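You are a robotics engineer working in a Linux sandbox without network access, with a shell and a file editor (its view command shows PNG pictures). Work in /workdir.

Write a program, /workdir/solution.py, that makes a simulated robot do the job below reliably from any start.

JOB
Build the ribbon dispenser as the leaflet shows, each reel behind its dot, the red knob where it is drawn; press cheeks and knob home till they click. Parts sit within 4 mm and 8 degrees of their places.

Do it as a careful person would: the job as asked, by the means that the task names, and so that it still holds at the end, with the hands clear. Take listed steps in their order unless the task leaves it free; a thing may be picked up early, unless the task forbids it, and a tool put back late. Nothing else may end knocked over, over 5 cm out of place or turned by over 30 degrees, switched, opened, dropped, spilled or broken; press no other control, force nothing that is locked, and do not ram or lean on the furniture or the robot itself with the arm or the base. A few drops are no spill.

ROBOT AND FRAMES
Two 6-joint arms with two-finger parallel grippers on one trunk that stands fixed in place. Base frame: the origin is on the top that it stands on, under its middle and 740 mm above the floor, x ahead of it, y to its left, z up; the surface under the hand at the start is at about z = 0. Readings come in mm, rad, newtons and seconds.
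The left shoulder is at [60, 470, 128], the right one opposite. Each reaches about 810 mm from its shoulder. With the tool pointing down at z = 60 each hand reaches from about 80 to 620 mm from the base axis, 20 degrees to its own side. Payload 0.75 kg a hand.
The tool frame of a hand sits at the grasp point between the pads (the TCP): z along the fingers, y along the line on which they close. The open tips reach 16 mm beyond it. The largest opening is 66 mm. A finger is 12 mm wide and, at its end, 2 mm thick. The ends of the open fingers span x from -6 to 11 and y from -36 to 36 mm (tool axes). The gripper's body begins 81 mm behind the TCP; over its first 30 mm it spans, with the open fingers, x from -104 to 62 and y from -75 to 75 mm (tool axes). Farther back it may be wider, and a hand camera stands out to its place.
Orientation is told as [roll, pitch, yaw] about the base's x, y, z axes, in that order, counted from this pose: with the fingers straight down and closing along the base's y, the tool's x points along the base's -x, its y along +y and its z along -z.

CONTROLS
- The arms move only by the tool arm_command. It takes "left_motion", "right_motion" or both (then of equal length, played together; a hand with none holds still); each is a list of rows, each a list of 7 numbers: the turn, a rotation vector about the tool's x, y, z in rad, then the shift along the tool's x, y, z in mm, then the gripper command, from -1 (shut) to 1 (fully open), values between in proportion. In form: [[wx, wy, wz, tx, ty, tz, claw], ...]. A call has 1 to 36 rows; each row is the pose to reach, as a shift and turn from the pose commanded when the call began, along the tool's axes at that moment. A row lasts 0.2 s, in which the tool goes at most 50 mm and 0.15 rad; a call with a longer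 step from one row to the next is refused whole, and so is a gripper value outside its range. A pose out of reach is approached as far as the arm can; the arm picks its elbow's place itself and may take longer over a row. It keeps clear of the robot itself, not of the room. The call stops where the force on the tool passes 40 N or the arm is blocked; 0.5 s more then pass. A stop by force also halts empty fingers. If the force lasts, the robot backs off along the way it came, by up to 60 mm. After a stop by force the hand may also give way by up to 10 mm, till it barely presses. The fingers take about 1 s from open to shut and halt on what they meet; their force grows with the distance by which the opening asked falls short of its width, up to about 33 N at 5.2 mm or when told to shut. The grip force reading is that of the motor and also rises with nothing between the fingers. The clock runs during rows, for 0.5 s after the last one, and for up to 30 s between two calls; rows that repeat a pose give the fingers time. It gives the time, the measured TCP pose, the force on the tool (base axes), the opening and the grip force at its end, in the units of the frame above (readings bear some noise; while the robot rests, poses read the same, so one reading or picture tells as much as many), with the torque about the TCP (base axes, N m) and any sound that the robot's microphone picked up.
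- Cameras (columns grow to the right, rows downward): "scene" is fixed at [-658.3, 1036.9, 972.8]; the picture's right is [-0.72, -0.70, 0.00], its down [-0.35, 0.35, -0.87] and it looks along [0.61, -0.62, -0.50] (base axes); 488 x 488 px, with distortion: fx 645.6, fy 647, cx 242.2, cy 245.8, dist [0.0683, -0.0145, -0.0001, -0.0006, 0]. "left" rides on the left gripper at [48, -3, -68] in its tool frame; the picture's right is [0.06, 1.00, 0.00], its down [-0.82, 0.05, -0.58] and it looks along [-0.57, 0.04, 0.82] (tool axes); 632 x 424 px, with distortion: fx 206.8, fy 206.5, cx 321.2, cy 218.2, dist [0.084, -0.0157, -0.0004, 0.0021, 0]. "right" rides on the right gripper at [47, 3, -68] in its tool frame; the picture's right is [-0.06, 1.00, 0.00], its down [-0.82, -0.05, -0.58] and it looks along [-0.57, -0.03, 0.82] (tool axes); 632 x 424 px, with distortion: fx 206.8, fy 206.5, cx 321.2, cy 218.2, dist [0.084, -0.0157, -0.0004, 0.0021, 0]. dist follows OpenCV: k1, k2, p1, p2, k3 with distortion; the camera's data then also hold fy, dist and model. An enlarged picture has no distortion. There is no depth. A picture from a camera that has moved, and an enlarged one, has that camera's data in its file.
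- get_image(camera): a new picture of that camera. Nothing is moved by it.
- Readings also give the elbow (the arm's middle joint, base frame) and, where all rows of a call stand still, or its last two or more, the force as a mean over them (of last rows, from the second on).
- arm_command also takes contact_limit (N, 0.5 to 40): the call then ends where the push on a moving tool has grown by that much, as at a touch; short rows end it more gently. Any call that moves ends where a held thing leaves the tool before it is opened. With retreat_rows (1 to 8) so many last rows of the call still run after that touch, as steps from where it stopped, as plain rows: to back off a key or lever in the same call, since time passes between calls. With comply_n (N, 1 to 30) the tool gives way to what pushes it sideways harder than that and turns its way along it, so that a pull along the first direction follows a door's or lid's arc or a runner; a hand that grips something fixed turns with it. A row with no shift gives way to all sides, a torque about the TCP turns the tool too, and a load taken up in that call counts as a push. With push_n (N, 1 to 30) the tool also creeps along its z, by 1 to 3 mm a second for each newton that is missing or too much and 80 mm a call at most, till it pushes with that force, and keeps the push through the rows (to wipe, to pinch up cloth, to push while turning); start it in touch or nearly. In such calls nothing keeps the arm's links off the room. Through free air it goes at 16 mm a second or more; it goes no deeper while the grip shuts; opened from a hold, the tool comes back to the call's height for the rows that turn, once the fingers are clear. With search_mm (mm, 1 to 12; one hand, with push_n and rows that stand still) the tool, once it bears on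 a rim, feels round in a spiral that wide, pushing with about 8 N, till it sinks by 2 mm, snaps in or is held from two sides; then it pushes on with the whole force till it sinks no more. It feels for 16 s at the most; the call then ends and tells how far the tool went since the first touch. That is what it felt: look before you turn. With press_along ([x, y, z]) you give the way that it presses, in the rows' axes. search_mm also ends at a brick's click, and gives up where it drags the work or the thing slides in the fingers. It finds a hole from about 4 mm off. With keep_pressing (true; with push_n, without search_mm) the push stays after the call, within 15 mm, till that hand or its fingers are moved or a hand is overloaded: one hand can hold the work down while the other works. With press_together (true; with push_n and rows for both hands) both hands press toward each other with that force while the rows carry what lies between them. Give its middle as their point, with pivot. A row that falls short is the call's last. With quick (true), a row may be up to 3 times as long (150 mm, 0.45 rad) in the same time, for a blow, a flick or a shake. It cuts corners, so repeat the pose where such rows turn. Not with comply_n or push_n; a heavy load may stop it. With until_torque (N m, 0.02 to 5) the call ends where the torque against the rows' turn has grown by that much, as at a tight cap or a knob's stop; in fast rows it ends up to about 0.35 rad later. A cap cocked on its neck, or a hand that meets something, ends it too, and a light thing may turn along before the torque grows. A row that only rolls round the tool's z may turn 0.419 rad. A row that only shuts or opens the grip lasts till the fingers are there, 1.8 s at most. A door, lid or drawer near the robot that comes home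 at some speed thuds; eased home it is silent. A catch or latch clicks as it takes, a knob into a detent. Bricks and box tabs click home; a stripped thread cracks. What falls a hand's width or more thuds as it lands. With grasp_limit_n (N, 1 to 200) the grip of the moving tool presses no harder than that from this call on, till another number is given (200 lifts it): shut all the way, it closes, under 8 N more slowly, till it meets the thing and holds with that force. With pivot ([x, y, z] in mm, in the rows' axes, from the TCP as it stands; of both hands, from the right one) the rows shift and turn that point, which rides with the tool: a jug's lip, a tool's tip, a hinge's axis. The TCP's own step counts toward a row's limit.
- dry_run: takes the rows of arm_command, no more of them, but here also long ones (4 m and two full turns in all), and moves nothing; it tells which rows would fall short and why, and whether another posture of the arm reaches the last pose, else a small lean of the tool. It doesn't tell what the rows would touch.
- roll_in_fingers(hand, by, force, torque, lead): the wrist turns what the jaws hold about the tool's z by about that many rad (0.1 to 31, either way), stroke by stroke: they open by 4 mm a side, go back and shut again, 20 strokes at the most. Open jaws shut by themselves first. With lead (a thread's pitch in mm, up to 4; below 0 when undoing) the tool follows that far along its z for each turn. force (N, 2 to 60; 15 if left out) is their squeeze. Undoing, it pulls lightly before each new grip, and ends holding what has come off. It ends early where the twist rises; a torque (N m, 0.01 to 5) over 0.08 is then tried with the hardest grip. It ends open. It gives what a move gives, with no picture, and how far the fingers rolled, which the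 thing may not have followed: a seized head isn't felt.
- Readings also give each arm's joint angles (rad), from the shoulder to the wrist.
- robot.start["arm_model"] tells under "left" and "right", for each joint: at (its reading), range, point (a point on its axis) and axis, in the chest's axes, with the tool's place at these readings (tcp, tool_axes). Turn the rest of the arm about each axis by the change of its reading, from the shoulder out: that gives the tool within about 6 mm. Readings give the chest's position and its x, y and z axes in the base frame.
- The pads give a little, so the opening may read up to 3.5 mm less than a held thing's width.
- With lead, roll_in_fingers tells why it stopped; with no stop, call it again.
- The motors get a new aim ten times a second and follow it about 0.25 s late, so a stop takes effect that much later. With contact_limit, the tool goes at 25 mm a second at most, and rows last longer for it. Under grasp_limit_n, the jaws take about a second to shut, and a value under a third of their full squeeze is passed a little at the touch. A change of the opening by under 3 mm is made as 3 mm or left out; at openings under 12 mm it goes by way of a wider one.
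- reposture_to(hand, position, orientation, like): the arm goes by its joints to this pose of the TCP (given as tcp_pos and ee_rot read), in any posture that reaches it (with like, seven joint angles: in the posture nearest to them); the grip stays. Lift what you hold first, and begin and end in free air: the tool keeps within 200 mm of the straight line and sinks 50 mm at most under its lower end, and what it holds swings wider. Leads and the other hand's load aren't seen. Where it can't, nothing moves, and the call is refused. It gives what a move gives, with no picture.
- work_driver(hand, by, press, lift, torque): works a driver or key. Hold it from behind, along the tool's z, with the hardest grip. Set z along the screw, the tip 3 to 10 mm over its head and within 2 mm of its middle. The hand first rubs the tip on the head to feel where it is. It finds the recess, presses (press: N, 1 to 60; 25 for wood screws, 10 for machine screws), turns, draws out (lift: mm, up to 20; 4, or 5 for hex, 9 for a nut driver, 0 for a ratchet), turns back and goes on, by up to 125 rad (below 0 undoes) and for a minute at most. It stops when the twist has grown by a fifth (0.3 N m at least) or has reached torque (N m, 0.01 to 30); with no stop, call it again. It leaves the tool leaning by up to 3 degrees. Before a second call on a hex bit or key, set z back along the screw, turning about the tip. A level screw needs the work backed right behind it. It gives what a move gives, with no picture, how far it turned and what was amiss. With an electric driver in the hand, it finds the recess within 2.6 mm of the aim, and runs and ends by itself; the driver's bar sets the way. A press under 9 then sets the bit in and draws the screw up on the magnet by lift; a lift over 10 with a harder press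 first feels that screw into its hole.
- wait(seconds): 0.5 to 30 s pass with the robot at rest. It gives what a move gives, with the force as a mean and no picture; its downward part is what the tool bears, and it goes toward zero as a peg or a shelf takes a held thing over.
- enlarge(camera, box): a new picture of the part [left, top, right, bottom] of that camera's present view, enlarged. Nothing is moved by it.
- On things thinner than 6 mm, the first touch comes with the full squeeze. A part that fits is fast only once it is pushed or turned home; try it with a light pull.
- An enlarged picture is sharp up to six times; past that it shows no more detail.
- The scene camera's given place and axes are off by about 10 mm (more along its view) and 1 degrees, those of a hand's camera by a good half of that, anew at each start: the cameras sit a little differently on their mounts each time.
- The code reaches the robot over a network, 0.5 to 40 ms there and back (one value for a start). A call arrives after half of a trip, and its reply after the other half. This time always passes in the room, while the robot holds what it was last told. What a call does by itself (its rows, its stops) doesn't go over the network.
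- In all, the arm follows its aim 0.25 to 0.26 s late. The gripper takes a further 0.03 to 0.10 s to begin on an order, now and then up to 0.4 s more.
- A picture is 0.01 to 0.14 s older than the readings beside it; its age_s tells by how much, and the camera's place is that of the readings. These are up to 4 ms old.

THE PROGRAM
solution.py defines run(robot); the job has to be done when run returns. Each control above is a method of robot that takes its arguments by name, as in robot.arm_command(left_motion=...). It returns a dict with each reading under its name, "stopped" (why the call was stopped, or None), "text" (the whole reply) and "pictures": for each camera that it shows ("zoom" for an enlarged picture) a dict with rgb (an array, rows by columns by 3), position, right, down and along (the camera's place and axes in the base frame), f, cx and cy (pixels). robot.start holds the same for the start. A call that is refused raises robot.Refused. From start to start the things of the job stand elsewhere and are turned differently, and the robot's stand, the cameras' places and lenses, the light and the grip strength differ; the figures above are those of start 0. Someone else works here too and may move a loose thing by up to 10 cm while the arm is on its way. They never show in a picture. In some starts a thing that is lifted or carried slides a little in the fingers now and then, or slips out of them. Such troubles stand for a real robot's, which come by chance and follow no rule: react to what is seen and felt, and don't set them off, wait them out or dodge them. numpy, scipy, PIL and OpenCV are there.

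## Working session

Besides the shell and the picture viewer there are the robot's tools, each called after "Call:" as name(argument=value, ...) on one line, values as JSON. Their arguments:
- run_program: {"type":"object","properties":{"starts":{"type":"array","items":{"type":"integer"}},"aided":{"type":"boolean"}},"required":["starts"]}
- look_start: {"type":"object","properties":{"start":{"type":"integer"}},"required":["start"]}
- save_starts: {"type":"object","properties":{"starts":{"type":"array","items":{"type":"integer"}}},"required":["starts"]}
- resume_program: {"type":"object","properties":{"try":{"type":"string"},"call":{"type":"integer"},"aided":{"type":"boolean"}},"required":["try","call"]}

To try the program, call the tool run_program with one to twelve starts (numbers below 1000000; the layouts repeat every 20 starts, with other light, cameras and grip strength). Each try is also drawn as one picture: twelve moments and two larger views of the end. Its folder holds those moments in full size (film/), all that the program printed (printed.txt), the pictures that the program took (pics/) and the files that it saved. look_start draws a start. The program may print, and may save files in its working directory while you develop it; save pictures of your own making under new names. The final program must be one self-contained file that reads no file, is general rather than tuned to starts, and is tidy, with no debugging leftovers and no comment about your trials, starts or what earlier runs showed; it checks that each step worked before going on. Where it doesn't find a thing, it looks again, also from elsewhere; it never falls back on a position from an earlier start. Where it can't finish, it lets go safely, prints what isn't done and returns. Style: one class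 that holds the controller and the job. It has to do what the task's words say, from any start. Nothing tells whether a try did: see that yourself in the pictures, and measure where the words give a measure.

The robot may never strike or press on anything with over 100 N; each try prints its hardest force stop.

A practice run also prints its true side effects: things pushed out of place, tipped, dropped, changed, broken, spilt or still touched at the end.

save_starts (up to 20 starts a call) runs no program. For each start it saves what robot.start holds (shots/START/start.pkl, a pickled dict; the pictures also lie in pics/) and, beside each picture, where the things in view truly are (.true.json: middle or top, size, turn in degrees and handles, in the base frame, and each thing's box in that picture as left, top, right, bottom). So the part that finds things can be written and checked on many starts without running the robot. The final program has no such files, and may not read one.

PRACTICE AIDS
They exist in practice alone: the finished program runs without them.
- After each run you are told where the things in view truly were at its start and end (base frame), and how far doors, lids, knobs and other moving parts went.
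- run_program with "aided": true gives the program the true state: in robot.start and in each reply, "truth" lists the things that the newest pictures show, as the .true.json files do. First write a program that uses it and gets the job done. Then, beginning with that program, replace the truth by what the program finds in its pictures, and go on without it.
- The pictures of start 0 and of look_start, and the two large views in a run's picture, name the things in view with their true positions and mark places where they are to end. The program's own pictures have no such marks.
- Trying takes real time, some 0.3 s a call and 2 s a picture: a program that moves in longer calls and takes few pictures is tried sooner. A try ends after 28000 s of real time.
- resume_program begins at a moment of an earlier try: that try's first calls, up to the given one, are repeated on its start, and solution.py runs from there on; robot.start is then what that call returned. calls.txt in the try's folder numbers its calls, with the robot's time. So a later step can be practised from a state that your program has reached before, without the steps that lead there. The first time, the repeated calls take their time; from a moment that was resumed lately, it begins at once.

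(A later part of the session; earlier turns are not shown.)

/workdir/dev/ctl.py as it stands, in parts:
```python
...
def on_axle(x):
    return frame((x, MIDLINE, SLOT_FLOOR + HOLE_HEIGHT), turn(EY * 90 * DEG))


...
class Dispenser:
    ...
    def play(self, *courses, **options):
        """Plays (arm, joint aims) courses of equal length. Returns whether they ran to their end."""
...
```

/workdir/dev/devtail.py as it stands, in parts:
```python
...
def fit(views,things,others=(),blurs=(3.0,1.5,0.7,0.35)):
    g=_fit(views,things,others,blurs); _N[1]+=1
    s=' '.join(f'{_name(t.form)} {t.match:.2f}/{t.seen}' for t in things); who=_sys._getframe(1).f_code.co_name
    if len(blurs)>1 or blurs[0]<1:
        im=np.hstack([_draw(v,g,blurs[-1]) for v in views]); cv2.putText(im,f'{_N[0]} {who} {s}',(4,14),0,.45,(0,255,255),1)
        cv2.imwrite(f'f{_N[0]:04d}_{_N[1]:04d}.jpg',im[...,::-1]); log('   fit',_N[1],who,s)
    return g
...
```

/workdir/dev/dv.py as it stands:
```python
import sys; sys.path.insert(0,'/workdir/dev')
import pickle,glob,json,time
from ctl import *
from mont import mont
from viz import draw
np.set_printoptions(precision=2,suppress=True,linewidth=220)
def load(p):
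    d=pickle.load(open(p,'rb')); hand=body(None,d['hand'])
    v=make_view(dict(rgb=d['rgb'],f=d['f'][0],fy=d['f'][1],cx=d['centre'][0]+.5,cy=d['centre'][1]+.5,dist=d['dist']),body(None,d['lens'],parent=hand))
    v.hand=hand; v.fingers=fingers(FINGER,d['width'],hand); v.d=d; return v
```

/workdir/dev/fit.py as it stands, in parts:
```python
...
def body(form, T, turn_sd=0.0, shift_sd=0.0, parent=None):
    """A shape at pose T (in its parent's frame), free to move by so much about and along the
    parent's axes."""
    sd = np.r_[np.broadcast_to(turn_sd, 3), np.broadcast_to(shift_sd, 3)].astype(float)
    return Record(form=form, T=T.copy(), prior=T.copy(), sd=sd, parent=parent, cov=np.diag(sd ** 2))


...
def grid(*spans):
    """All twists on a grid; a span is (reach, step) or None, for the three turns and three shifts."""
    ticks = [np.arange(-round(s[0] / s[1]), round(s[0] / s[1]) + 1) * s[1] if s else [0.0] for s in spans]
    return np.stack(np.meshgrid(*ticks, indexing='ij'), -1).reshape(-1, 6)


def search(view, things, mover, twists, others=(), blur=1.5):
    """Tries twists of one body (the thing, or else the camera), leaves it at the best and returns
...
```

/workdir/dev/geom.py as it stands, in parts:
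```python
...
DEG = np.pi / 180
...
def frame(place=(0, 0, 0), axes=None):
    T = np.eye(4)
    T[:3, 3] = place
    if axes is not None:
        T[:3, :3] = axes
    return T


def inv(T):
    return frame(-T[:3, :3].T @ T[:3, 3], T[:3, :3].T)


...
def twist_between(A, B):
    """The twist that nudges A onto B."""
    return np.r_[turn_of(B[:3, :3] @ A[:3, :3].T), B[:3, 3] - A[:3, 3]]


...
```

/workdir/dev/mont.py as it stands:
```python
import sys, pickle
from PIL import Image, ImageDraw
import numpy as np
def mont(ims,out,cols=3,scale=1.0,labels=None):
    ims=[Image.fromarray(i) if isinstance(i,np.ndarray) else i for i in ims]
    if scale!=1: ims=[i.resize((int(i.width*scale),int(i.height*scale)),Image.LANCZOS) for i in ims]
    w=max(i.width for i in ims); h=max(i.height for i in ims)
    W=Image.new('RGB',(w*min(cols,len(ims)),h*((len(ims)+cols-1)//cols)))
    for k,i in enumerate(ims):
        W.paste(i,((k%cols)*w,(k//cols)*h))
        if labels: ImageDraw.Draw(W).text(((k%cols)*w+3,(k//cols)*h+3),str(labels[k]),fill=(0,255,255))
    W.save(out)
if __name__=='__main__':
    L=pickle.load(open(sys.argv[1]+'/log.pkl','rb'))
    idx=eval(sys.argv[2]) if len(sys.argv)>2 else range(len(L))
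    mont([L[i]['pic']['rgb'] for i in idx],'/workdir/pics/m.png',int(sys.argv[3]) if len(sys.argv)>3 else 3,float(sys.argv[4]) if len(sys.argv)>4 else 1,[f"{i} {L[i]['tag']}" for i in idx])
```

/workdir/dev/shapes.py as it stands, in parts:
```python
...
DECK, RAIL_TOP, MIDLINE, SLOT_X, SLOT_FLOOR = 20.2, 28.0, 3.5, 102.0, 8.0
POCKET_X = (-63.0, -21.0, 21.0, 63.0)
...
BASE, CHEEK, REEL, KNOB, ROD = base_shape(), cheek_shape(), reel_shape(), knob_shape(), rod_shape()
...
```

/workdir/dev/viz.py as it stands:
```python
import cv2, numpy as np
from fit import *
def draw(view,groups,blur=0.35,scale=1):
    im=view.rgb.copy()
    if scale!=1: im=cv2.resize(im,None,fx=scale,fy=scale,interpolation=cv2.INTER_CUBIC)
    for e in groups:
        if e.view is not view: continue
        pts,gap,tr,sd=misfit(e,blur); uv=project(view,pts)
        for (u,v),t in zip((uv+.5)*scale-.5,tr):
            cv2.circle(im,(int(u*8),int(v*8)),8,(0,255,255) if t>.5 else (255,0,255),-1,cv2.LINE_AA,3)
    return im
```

View /workdir/pics/m.png

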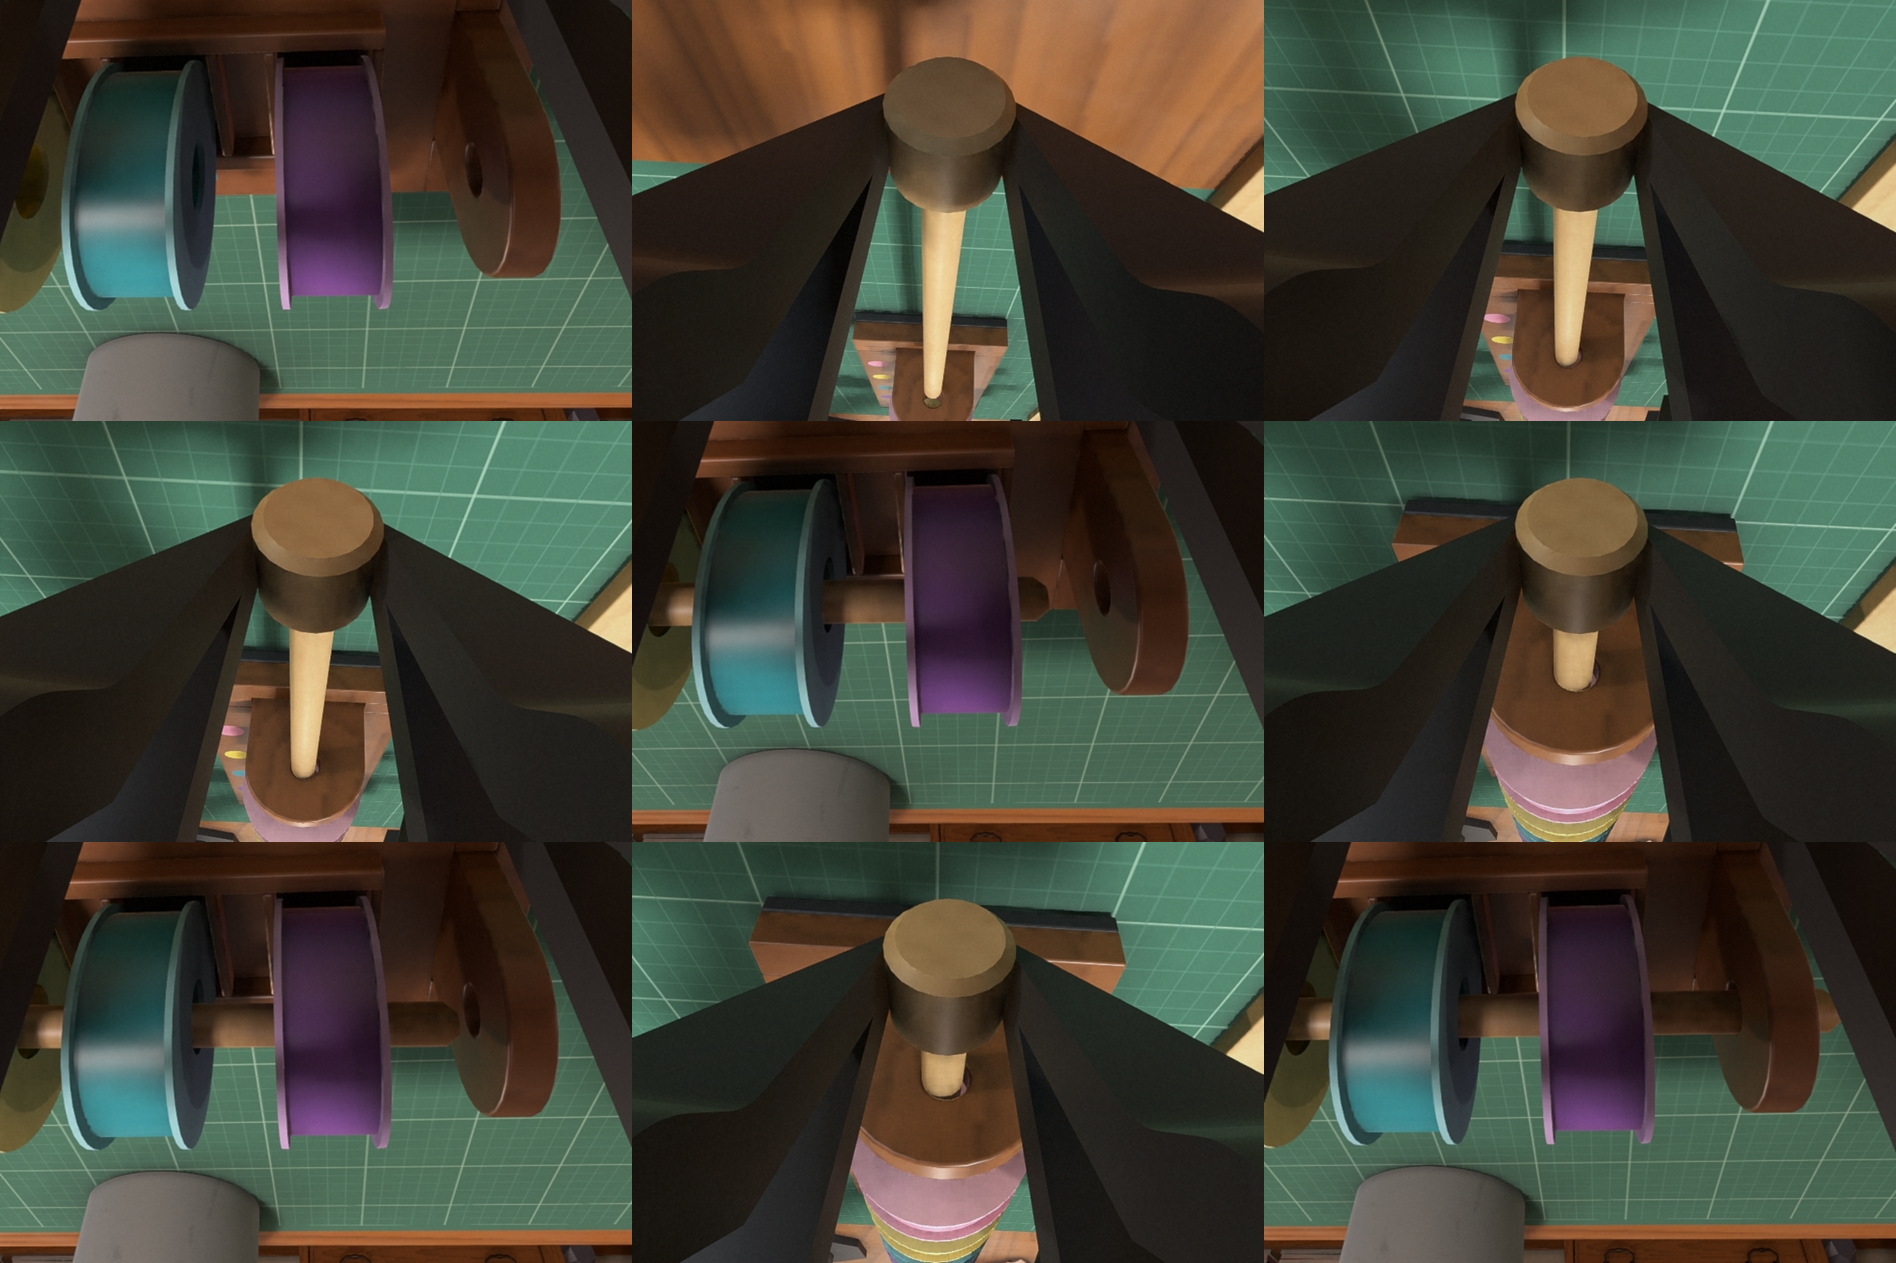

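```bash
cd /workdir/dev && cat t25.py | head -8; cat > t30.py <<'E'
from dv import *
import sys
def plays(d):
    f=open(f'/workdir/runs/{d}/play.pkl','rb'); out=[]
    while True:
        try: out.append(pickle.load(f))
        except Exception: return out
d,a,b=sys.argv[1],int(sys.argv[2]),int(sys.argv[3])
np.set_printoptions(precision=1)
for p in plays(d):
    if a<=p['n']<=b and p['goal'] is not None and np.any(p['goal']):
        e=p['q']-p['goal']
        print(p['n'],p['who'][:6],len(p['course']),'want',(p['goal']-p['q0'])*1e3,'err',e*1e3,'bias',p['bias']*1e3,'mm',p['J'][3:]@e)
E
python3 t30.py 021_start11 217 228; python3 t30.py 021_start11 247 258;  python3 t30.py 021_start2 241 250; python3 t30.py 021_start2 303 311; python3 t30.py 021_start9 242 248
```

```text
from dv import *
import sys,pickle
def plays(d):
    f=open('/workdir/runs/'+d+'/play.pkl','rb'); out=[]
    while True:
        try: out.append(pickle.load(f))
        except EOFError: return out
if __name__=='__main__':
219 move 9 want [  -4.7  -11.9  142.3   10.4 -133.4   17.9] err [  4.2   9.   -9.5 -10.5   0.2   3.7] bias [ 3.1 -4.2  3.5 -6.5 -3.9  2.2] mm [ 0.1  1.7 -1.8]
222 settle 4 want [-5.7 -7.5  8.4 13.6 -0.1 -3.3] err [  5.8   5.7  -1.5 -10.3  -1.9   4.8] bias [ 3.1 -4.2  3.5 -6.5 -3.9  2.2] mm [-1.1  0.9 -2.4]
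223 settle 4 want [-5.8 -5.7  1.5 10.3  1.9 -4.8] err [ 3.4  6.5  4.3 -7.4 -4.7 -1.7] bias [-0.4 -7.6  4.4 -0.4 -2.8 -0.7] mm [-0.5 -0.1 -4.7]
224 settle 4 want [-3.4 -6.5 -4.3  7.4  4.7  1.7] err [ 1.   5.4 -2.8 -1.9 -0.2  2.8] bias [ -2.5 -11.5   1.8   4.   -0.    0.3] mm [-0.   0.4 -2.1]
225 settle 4 want [-1.  -5.4  2.8  1.9  0.2 -2.8] err [ 0.8  6.1  1.1 -1.9 -1.6 -2.5] bias [ -3.1 -14.7   3.5   5.2   0.1  -1.4] mm [-0.1 -0.2 -3.7]
226 settle 4 want [-0.8 -6.1 -1.1  1.9  1.6  2.5] err [-3.1 -2.9  7.7  4.4 -6.5 -1.5] bias [ -3.6 -18.4   2.8   6.4   1.1   0.1] mm [ 0.8 -0.5 -0.8]
227 settle 4 want [ 3.1  2.9 -7.7 -4.4  6.5  1.5] err [-3.1 -2.1 -5.2  2.9 11.4 -2.2] bias [ -1.7 -16.7  -1.8   3.7   5.    1. ] mm [ 0.9 -1.4  2.6]
228 move 9 want [  3.3   7.8  41.3  -3.7 -52.7   8.9] err [ -3.1  -3.  -15.1   1.1  14.9   0.3] bias [ -1.7 -16.7  -1.8   3.7   5.    1. ] mm [1.6 0.  6.2]
249 move 8 want [   2.3   19.1   94.6    4.5 -120.4   16.9] err [-1.8 -5.7  0.7 -9.9 13.6  6.2] bias [ -3.5 -10.5   4.8  -6.3  -1.1  -0.5] mm [ 2.1 -3.3  3. ]
252 settle 4 want [ 1.7  8.1 -3.9  9.3 -9.5 -3.8] err [-0.9 -3.4  4.1 -9.1  0.3  4.1] bias [ -3.5 -10.5   4.8  -6.3  -1.1  -0.5] mm [ 1.8 -1.5  0.8]
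253 settle 4 want [ 0.9  3.4 -4.1  9.1 -0.3 -4.1] err [-1.4  0.1  1.8 -4.6  5.2  0.6] bias [-3.  -8.5  2.3 -0.8 -1.3 -2.9] mm [ 1.2 -1.9 -0.5]
254 settle 4 want [ 1.4 -0.1 -1.8  4.6 -5.2 -0.6] err [-0.2 -0.7 -3.  -2.6  1.3  2.5] bias [-2.1 -8.6  1.2  2.  -4.4 -3.3] mm [0.7 0.4 1.3]
255 settle 4 want [ 0.2  0.7  3.   2.6 -1.3 -2.5] err [-1.3 -0.9 -1.5  1.  -5.4 -5.2] bias [-2.  -8.2  3.   3.5 -5.2 -4.8] mm [0.8 1.3 0.9]
256 settle 4 want [ 1.3  0.9  1.5 -1.   5.4  5.2] err [-1.3  1.4  0.3 -0.2  9.1  2.6] bias [-1.3 -7.6  3.9  3.  -2.  -1.6] mm [ 0.2 -2.1 -0.9]
257 settle 4 want [ 1.3 -1.4 -0.3  0.2 -9.1 -2.6] err [ -1.1   0.8   2.7  -2.4 -11.3   0.7] bias [-0.5 -8.5  3.8  3.1 -7.4 -3.2] mm [ 1.3  1.2 -1.1]
258 move 8 want [  1.3  11.7  23.1   0.8 -26.4   5.8] err [  1.  -14.8  -8.5  -7.    5.3  -2.1] bias [-0.5 -8.5  3.8  3.1 -7.4 -3.2] mm [ 1.3  1.7 10.6]
241 move 8 want [  -1.7    9.2  101.7    4.  -120.7   14.4] err [  0.8   4.9  -4.2 -13.    3.    4.5] bias [ 1.5 -4.  -8.1 -5.6  0.6  3.4] mm [ 2.1 -0.3 -0.9]
244 settle 4 want [-3.6 -5.7  5.5 16.8 -3.3 -8.7] err [  3.    3.2  -1.9 -14.3  -2.6   9.3] bias [ 1.5 -4.  -8.1 -5.6  0.6  3.4] mm [ 1.4  0.7 -0.6]
245 settle 4 want [-3.  -3.2  1.9 14.3  2.6 -9.3] err [ 3.1  4.8 -4.6 -5.3  3.6 -3.5] bias [-0.3 -5.9 -6.9  2.9  2.2 -2.2] mm [-0.5  0.5 -1. ]
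246 settle 4 want [-3.1 -4.8  4.6  5.3 -3.6  3.5] err [ 2.3  4.3 -4.5 -0.1  0.6  3.4] bias [-2.2 -8.8 -4.2  6.1  0.  -0.1] mm [-0.9  1.2 -0.9]
247 settle 4 want [-2.3 -4.3  4.5  0.1 -0.6 -3.4] err [ 1.   4.  -3.4  0.3  2.4  0.3] bias [ -3.5 -11.4  -1.5   6.2  -0.3  -2.2] mm [-0.5  0.4 -1.1]
248 settle 4 want [-1.  -4.   3.4 -0.3 -2.4 -0.3] err [-1.8 -1.2  4.9  3.1 -4.3 -0.5] bias [ -4.2 -13.8   0.6   6.   -1.7  -2.3] mm [ 0.2 -0.4 -0.9]
249 settle 4 want [ 1.8  1.2 -4.9 -3.1  4.3  0.5] err [-1.8 -0.8  4.   0.7  5.9 -0.2] bias [ -3.1 -13.   -2.3   4.2   0.9  -2. ] mm [ 0.2 -2.3 -0.8]
250 move 8 want [  1.9  11.7  23.9  -2.3 -44.1   7.1] err [-0.4 -2.1 -6.5 -4.3  6.5  2.4] bias [ -3.1 -13.   -2.3   4.2   0.9  -2. ] mm [1.2 0.2 3.2]
303 move 8 want [  -5.8   34.4   82.    17.7 -111.3  -30.7] err [  3.5  -1.9  -5.  -11.    3.9   8.1] bias [ 3.4 -5.6 -4.  -6.2  1.8  6.1] mm [0.7 0.3 2. ]
306 settle 4 want [-2.7  2.   3.5  8.3 -3.2 -6.8] err [  2.7  -0.9   3.2 -11.8  -1.2   6.2] bias [ 3.4 -5.6 -4.  -6.2  1.8  6.1] mm [ 0.5 -1.2 -0.8]
307 settle 4 want [-2.7  0.9 -3.2 11.8  1.2 -6.2] err [ 2.1 -2.8  3.4 -8.   8.   6.9] bias [ 1.8 -5.1 -5.9  0.9  2.5  2.4] mm [-0.8 -2.5  0.3]
308 settle 4 want [-2.1  2.8 -3.4  8.  -8.  -6.9] err [ 2.3 -0.1 -0.4 -1.2 -2.7  2.8] bias [ 0.5 -3.5 -8.   5.7 -2.2 -1.8] mm [-0.5  0.9  0.1]
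309 settle 4 want [-2.3  0.1  0.4  1.2  2.7 -2.8] err [  0.9  -0.6   1.3   0.3 -10.4  -1.1] bias [-0.9 -3.4 -7.7  6.4 -0.6 -3.5] mm [ 0.4  1.7 -0.2]
310 settle 4 want [-0.9  0.6 -1.3 -0.3 10.4  1.1] err [-0.9 -0.4  0.8  3.1 -0.7 -0.5] bias [-1.4 -3.  -8.5  6.3  5.6 -2.8] mm [-0.1  0.1  0.1]
311 move 8 want [  0.9  16.5  21.7  -1.2 -37.3  -6.4] err [ -1.8 -10.8 -17.9   4.8  16.6   0.1] bias [-0.9 -2.7 -9.   4.5  6.1 -2.6] mm [ 1.   2.4 10.3]
242 move 8 want [  -0.3   23.8   82.2    0.3 -112.2    2.1] err [ 0.4  1.9  3.2 -0.2  0.7 -2.2] bias [  1.3 -14.6  -6.3   1.5  -2.5  -1. ] mm [-0.5 -1.  -1.9]
245 settle 4 want [-1.8 -1.6 -3.8  1.8 -0.8 -1.2] err [ 2.7 -0.5  7.6  1.9 -4.9  2.4] bias [  1.3 -14.6  -6.3   1.5  -2.5  -1. ] mm [-2.  -0.4 -1.9]
246 settle 4 want [-2.7  0.5 -7.6 -1.9  4.9 -2.4] err [ 1.3  0.1  3.1  3.   1.6 -1. ] bias [ -0.3 -14.3 -10.9   0.4   0.5  -2.5] mm [-1.6 -0.7 -1. ]
247 settle 4 want [-1.3 -0.1 -3.1 -3.  -1.6  1. ] err [ 1.4 -2.2  5.5  0.2 -5.8 -0.2] bias [ -1.1 -14.4 -12.7  -1.4  -0.5  -1.9] mm [-0.8  0.1 -0.5]
248 move 8 want [ -1.4  15.1  20.   -0.2 -32.6   0.2] err [  0.8 -10.1 -18.1  -1.   14.7  -0.9] bias [ -1.9 -13.  -16.   -1.5   3.   -1.8] mm [ 0.7  2.3 10.5]
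```

```bash
cd /workdir/runs && grep -h 'TRIAL.*mode 2' 022_start*/out.txt | sed 's/  */ /g; s/TRIAL //; s/off \[[^]]*\]//' | cut -c1-200
```

```text
[142] face right mode 2 True 12.4 miss [ 1. 3.01 0.16 -0.11 0.79 1.39] hinge 0.8  went [ -1.26 -3.48 -14.4 ] base [ 0.06 -0.33 0.05] 
[189] face right mode 2 True 9.6 miss [1.36 1.77 0.09 0.08 1. 1.28] hinge 0.0  went [ -0.4 -1.18 -13.38] base [ 0.02 -0.09 0.09] 
[237] face right mode 2 False 11.3 miss [ 0.59 0.7 -1.29 0.58 -6.65 12.91] hinge 2.4  went [-7.72 -2.05 -2.63] base [-0.09 -0.4 0.09] 
[122] face left mode 2 False 18.1 miss [ 0.43 -1.89 0. -0.02 -0.9 1.89] hinge -0.4  went [-0.53 1.06 -9.29] base [ 0.01 -0. 0.24] 
[171] face left mode 2 False 17.9 miss [ 0.47 -2.13 -0.19 -0.06 -2.72 5.9 ] hinge -0.8  went [-0.56 1.17 -8.67] base [-0.04 -0.02 0.06] 
[225] face left mode 2 True 6.9 miss [-0.84 -0.35 -0.15 0.38 -0.96 1.05] hinge 1.1  went [ 0.87 0.55 -11.51] base [-0.09 -0. 0.06] SNAP
[123] face left mode 2 True 3.1 miss [ 0.41 -1.28 -0.02 -0.13 -0.05 1.55] hinge -0.2  went [ -0.4 0.63 -10.33] base [-0.03 -0.25 -0.07] 
[171] face left mode 2 False 18.3 miss [ 0.93 -2.17 -0.83 0.02 0.19 4.38] hinge -0.3  went [ -1. 1.73 -11.49] base [-0.02 0.03 -0.02] 
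[217] face left mode 2 False 17.8 miss [ 2.01 -2.54 0.7 -0.33 -0.71 6.11] hinge -0.2  went [-4.15 7.21 -8.56] base [ 0.98 -0.3 4.8 ] 
[271] face left mode 2 True 4.6 miss [ 3.09 -1.61 0.66 0.41 1.9 6.35] hinge 0.0  went [ -2.05 0.48 -10.8 ] base [ 0.01 -0.11 -0.05] 
[133] edge left mode 2 True 3.8 miss [ 0.27 -2.48 -0.32 0.84 -0.39 2.31] hinge 0.7  went [ -0.98 1.03 -11.36] base [-0.29 -0.61 0.45] 
[138] face right mode 2 True 9.2 miss [0.69 0.93 0.06 0.06 0.21 0.55] hinge -0.2  went [ 0.45 0.11 -12.62] base [-0.03 -0.04 -0.15] SNAP
[138] edge left mode 2 True 13.4 miss [-0.35 -0.59 -1.47 2.4 -0.48 0.95] hinge 1.4  went [ -0.79 0.79 -14.14] base [-0.42 -0.91 2.9 ] SNAP
[140] edge right mode 2 False 18.5 miss [ 0.15 1.41 0.66 -1.18 -0.16 1.43] hinge 0.9  went [ -0.28 -1.32 -12.59] base [-0.02 -0.1 -0.38] 
[190] edge right mode 2 False 18.9 miss [ 0.6 1.28 -0.42 -1.22 0.33 1.91] hinge 1.1  went [ -1.34 -4.54 -13.84] base [-0.01 -0.96 -4.94] 
[235] edge right mode 2 True 3.5 miss [ 1.05 2.88 -0.37 -1.07 -0.27 1.79] hinge 0.0  went [ -0.86 -0.83 -13.36] base [-0.04 0.07 -0.36] 
[283] edge right mode 2 True 10.5 miss [ 0.38 2.82 0.26 -1.33 -0.27 1.15] hinge 0.1  went [ -1.32 -3.83 -14.05] base [ 0.12 -0.78 -3.16] SNAP
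```

```bash
cd /workdir/dev && cat > t31.py <<'E'
from dv import *
seats=[frame((x,MIDLINE,SLOT_FLOOR)) for x in (-SLOT_X,SLOT_X)]
def watch(view,guess,first):
    base=body(BASE,guess,np.array([0.4,0.4,1.5] if first else [0,0,1.5])*DEG,(4,4,1.5*first))
    things=[base,body(CHEEK,seats[1],parent=base)]+[body(REEL,on_axle(x),parent=base) for x in POCKET_X[2:]]
    search(view,things,base,grid(None,None,None,(18,1),(6,1),None) if 0 else np.c_[np.zeros((37*9,3)),grid(None,None,None,(18,1),(4,1),None)[:,3:]@guess[:3,:3].T],view.fingers,1.0)
    fit([view],things,view.fingers,(1.5,0.7,0.35))
    return base,things
prev=None
for f in sorted(glob.glob('/workdir/runs/021_start13/v03*.pkl')):
    v=load(f)
    if v.d['who']!='watch': continue
    b,th=watch(v,v.d['base'] if prev is None else prev,prev is None)
    if prev is None: first=b.T
    print(f[-8:-4],[(round(t.match,2),t.seen) for t in th],twist_between(np.eye(4),inv(first)@b.T)*[57,57,57,1,1,1],twist_between(np.eye(4),inv(v.d['base'])@b.T)[3:])
    prev=b.T
E
python3 t31.py
```

```text
0314 [(0.59, 124), (0.75, 102), (0.95, 153), (0.95, 106)] [0. 0. 0. 0. 0. 0.] [-1.69  0.4   0.72]
0316 [(0.61, 124), (0.74, 102), (0.95, 154), (0.94, 106)] [-0.   -0.   -0.01 -0.06  0.05 -0.  ] [-1.75  0.45  0.72]
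0320 [(0.61, 123), (0.75, 102), (0.94, 154), (0.94, 106)] [ 0.    0.    0.    0.05  0.02 -0.  ] [-1.45  0.26  0.73]
0324 [(0.61, 122), (0.75, 102), (0.93, 154), (0.93, 106)] [-0.   -0.   -0.02  0.03  0.09 -0.  ] [-1.7   0.46  0.65]
0328 [(0.64, 120), (0.75, 102), (0.93, 154), (0.93, 106)] [-0.   -0.   -0.01  0.13  0.07 -0.  ] [-1.1   0.46  0.58]
0332 [(0.6, 121), (0.73, 102), (0.94, 154), (0.94, 106)] [ 0.    0.    0.    0.12 -0.07  0.  ] [-0.88  0.49  0.5 ]
0335 [(0.61, 119), (0.72, 102), (0.92, 154), (0.93, 106)] [-0.   -0.   -0.    0.11  0.04 -0.  ] [-0.89  0.6   0.5 ]
0338 [(0.65, 119), (0.75, 102), (0.95, 154), (0.94, 106)] [ 0.    0.    0.01  0.08  0.04 -0.  ] [-0.91  0.6   0.5 ]
0341 [(0.65, 121), (0.71, 103), (0.92, 154), (0.94, 106)] [ 0.    0.    0.03  0.12 -0.26  0.  ] [-0.88  0.3   0.5 ]
0344 [(0.67, 121), (0.72, 102), (0.93, 154), (0.94, 106)] [ 0.    0.    0.02  0.12 -0.24  0.  ] [-0.93  0.42  0.5 ]
0347 [(0.61, 120), (0.71, 103), (0.92, 154), (0.93, 106)] [ 0.    0.    0.04  0.1  -0.25  0.  ] [-0.95  0.4   0.5 ]
0350 [(0.65, 120), (0.71, 103), (0.94, 154), (0.93, 106)] [ 0.    0.    0.03  0.08 -0.26  0.  ] [-0.96  0.4   0.5 ]
0353 [(0.62, 120), (0.68, 103), (0.94, 154), (0.94, 106)] [ 0.    0.    0.13  0.11 -0.48  0.  ] [-0.88  0.1   0.5 ]
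0356 [(0.54, 120), (0.73, 103), (0.92, 154), (0.95, 105)] [ 0.    0.    0.12  0.1  -0.39  0.  ] [-0.89  0.2   0.5 ]
0359 [(0.5, 120), (0.72, 103), (0.89, 154), (0.95, 106)] [ 0.    0.    0.16  0.12 -0.44  0.  ] [-0.87  0.14  0.5 ]
0362 [(0.52, 120), (0.72, 102), (0.89, 154), (0.95, 106)] [ 0.    0.    0.07  0.14 -0.27  0.  ] [-0.85  0.32  0.5 ]
0365 [(0.56, 119), (0.68, 102), (0.91, 154), (0.96, 106)] [ 0.    0.    0.01  0.09 -0.24  0.  ] [-0.9   0.35  0.5 ]
0368 [(0.5, 114), (0.57, 98), (0.9, 154), (0.94, 106)] [-0.   -0.   -0.01  0.1  -0.25  0.  ] [-0.89  0.34  0.5 ]
0371 [(0.51, 119), (0.59, 102), (0.92, 154), (0.97, 106)] [ 0.    0.    0.03  0.1  -0.37  0.  ] [-0.89  0.22  0.5 ]
0374 [(0.47, 120), (0.55, 102), (0.9, 154), (0.96, 106)] [-0.   -0.   -0.03  0.09 -0.31  0.  ] [-0.9   0.28  0.5 ]
0377 [(0.48, 119), (0.56, 102), (0.9, 154), (0.96, 106)] [ 0.    0.    0.    0.1  -0.33  0.  ] [-0.9   0.26  0.5 ]
```

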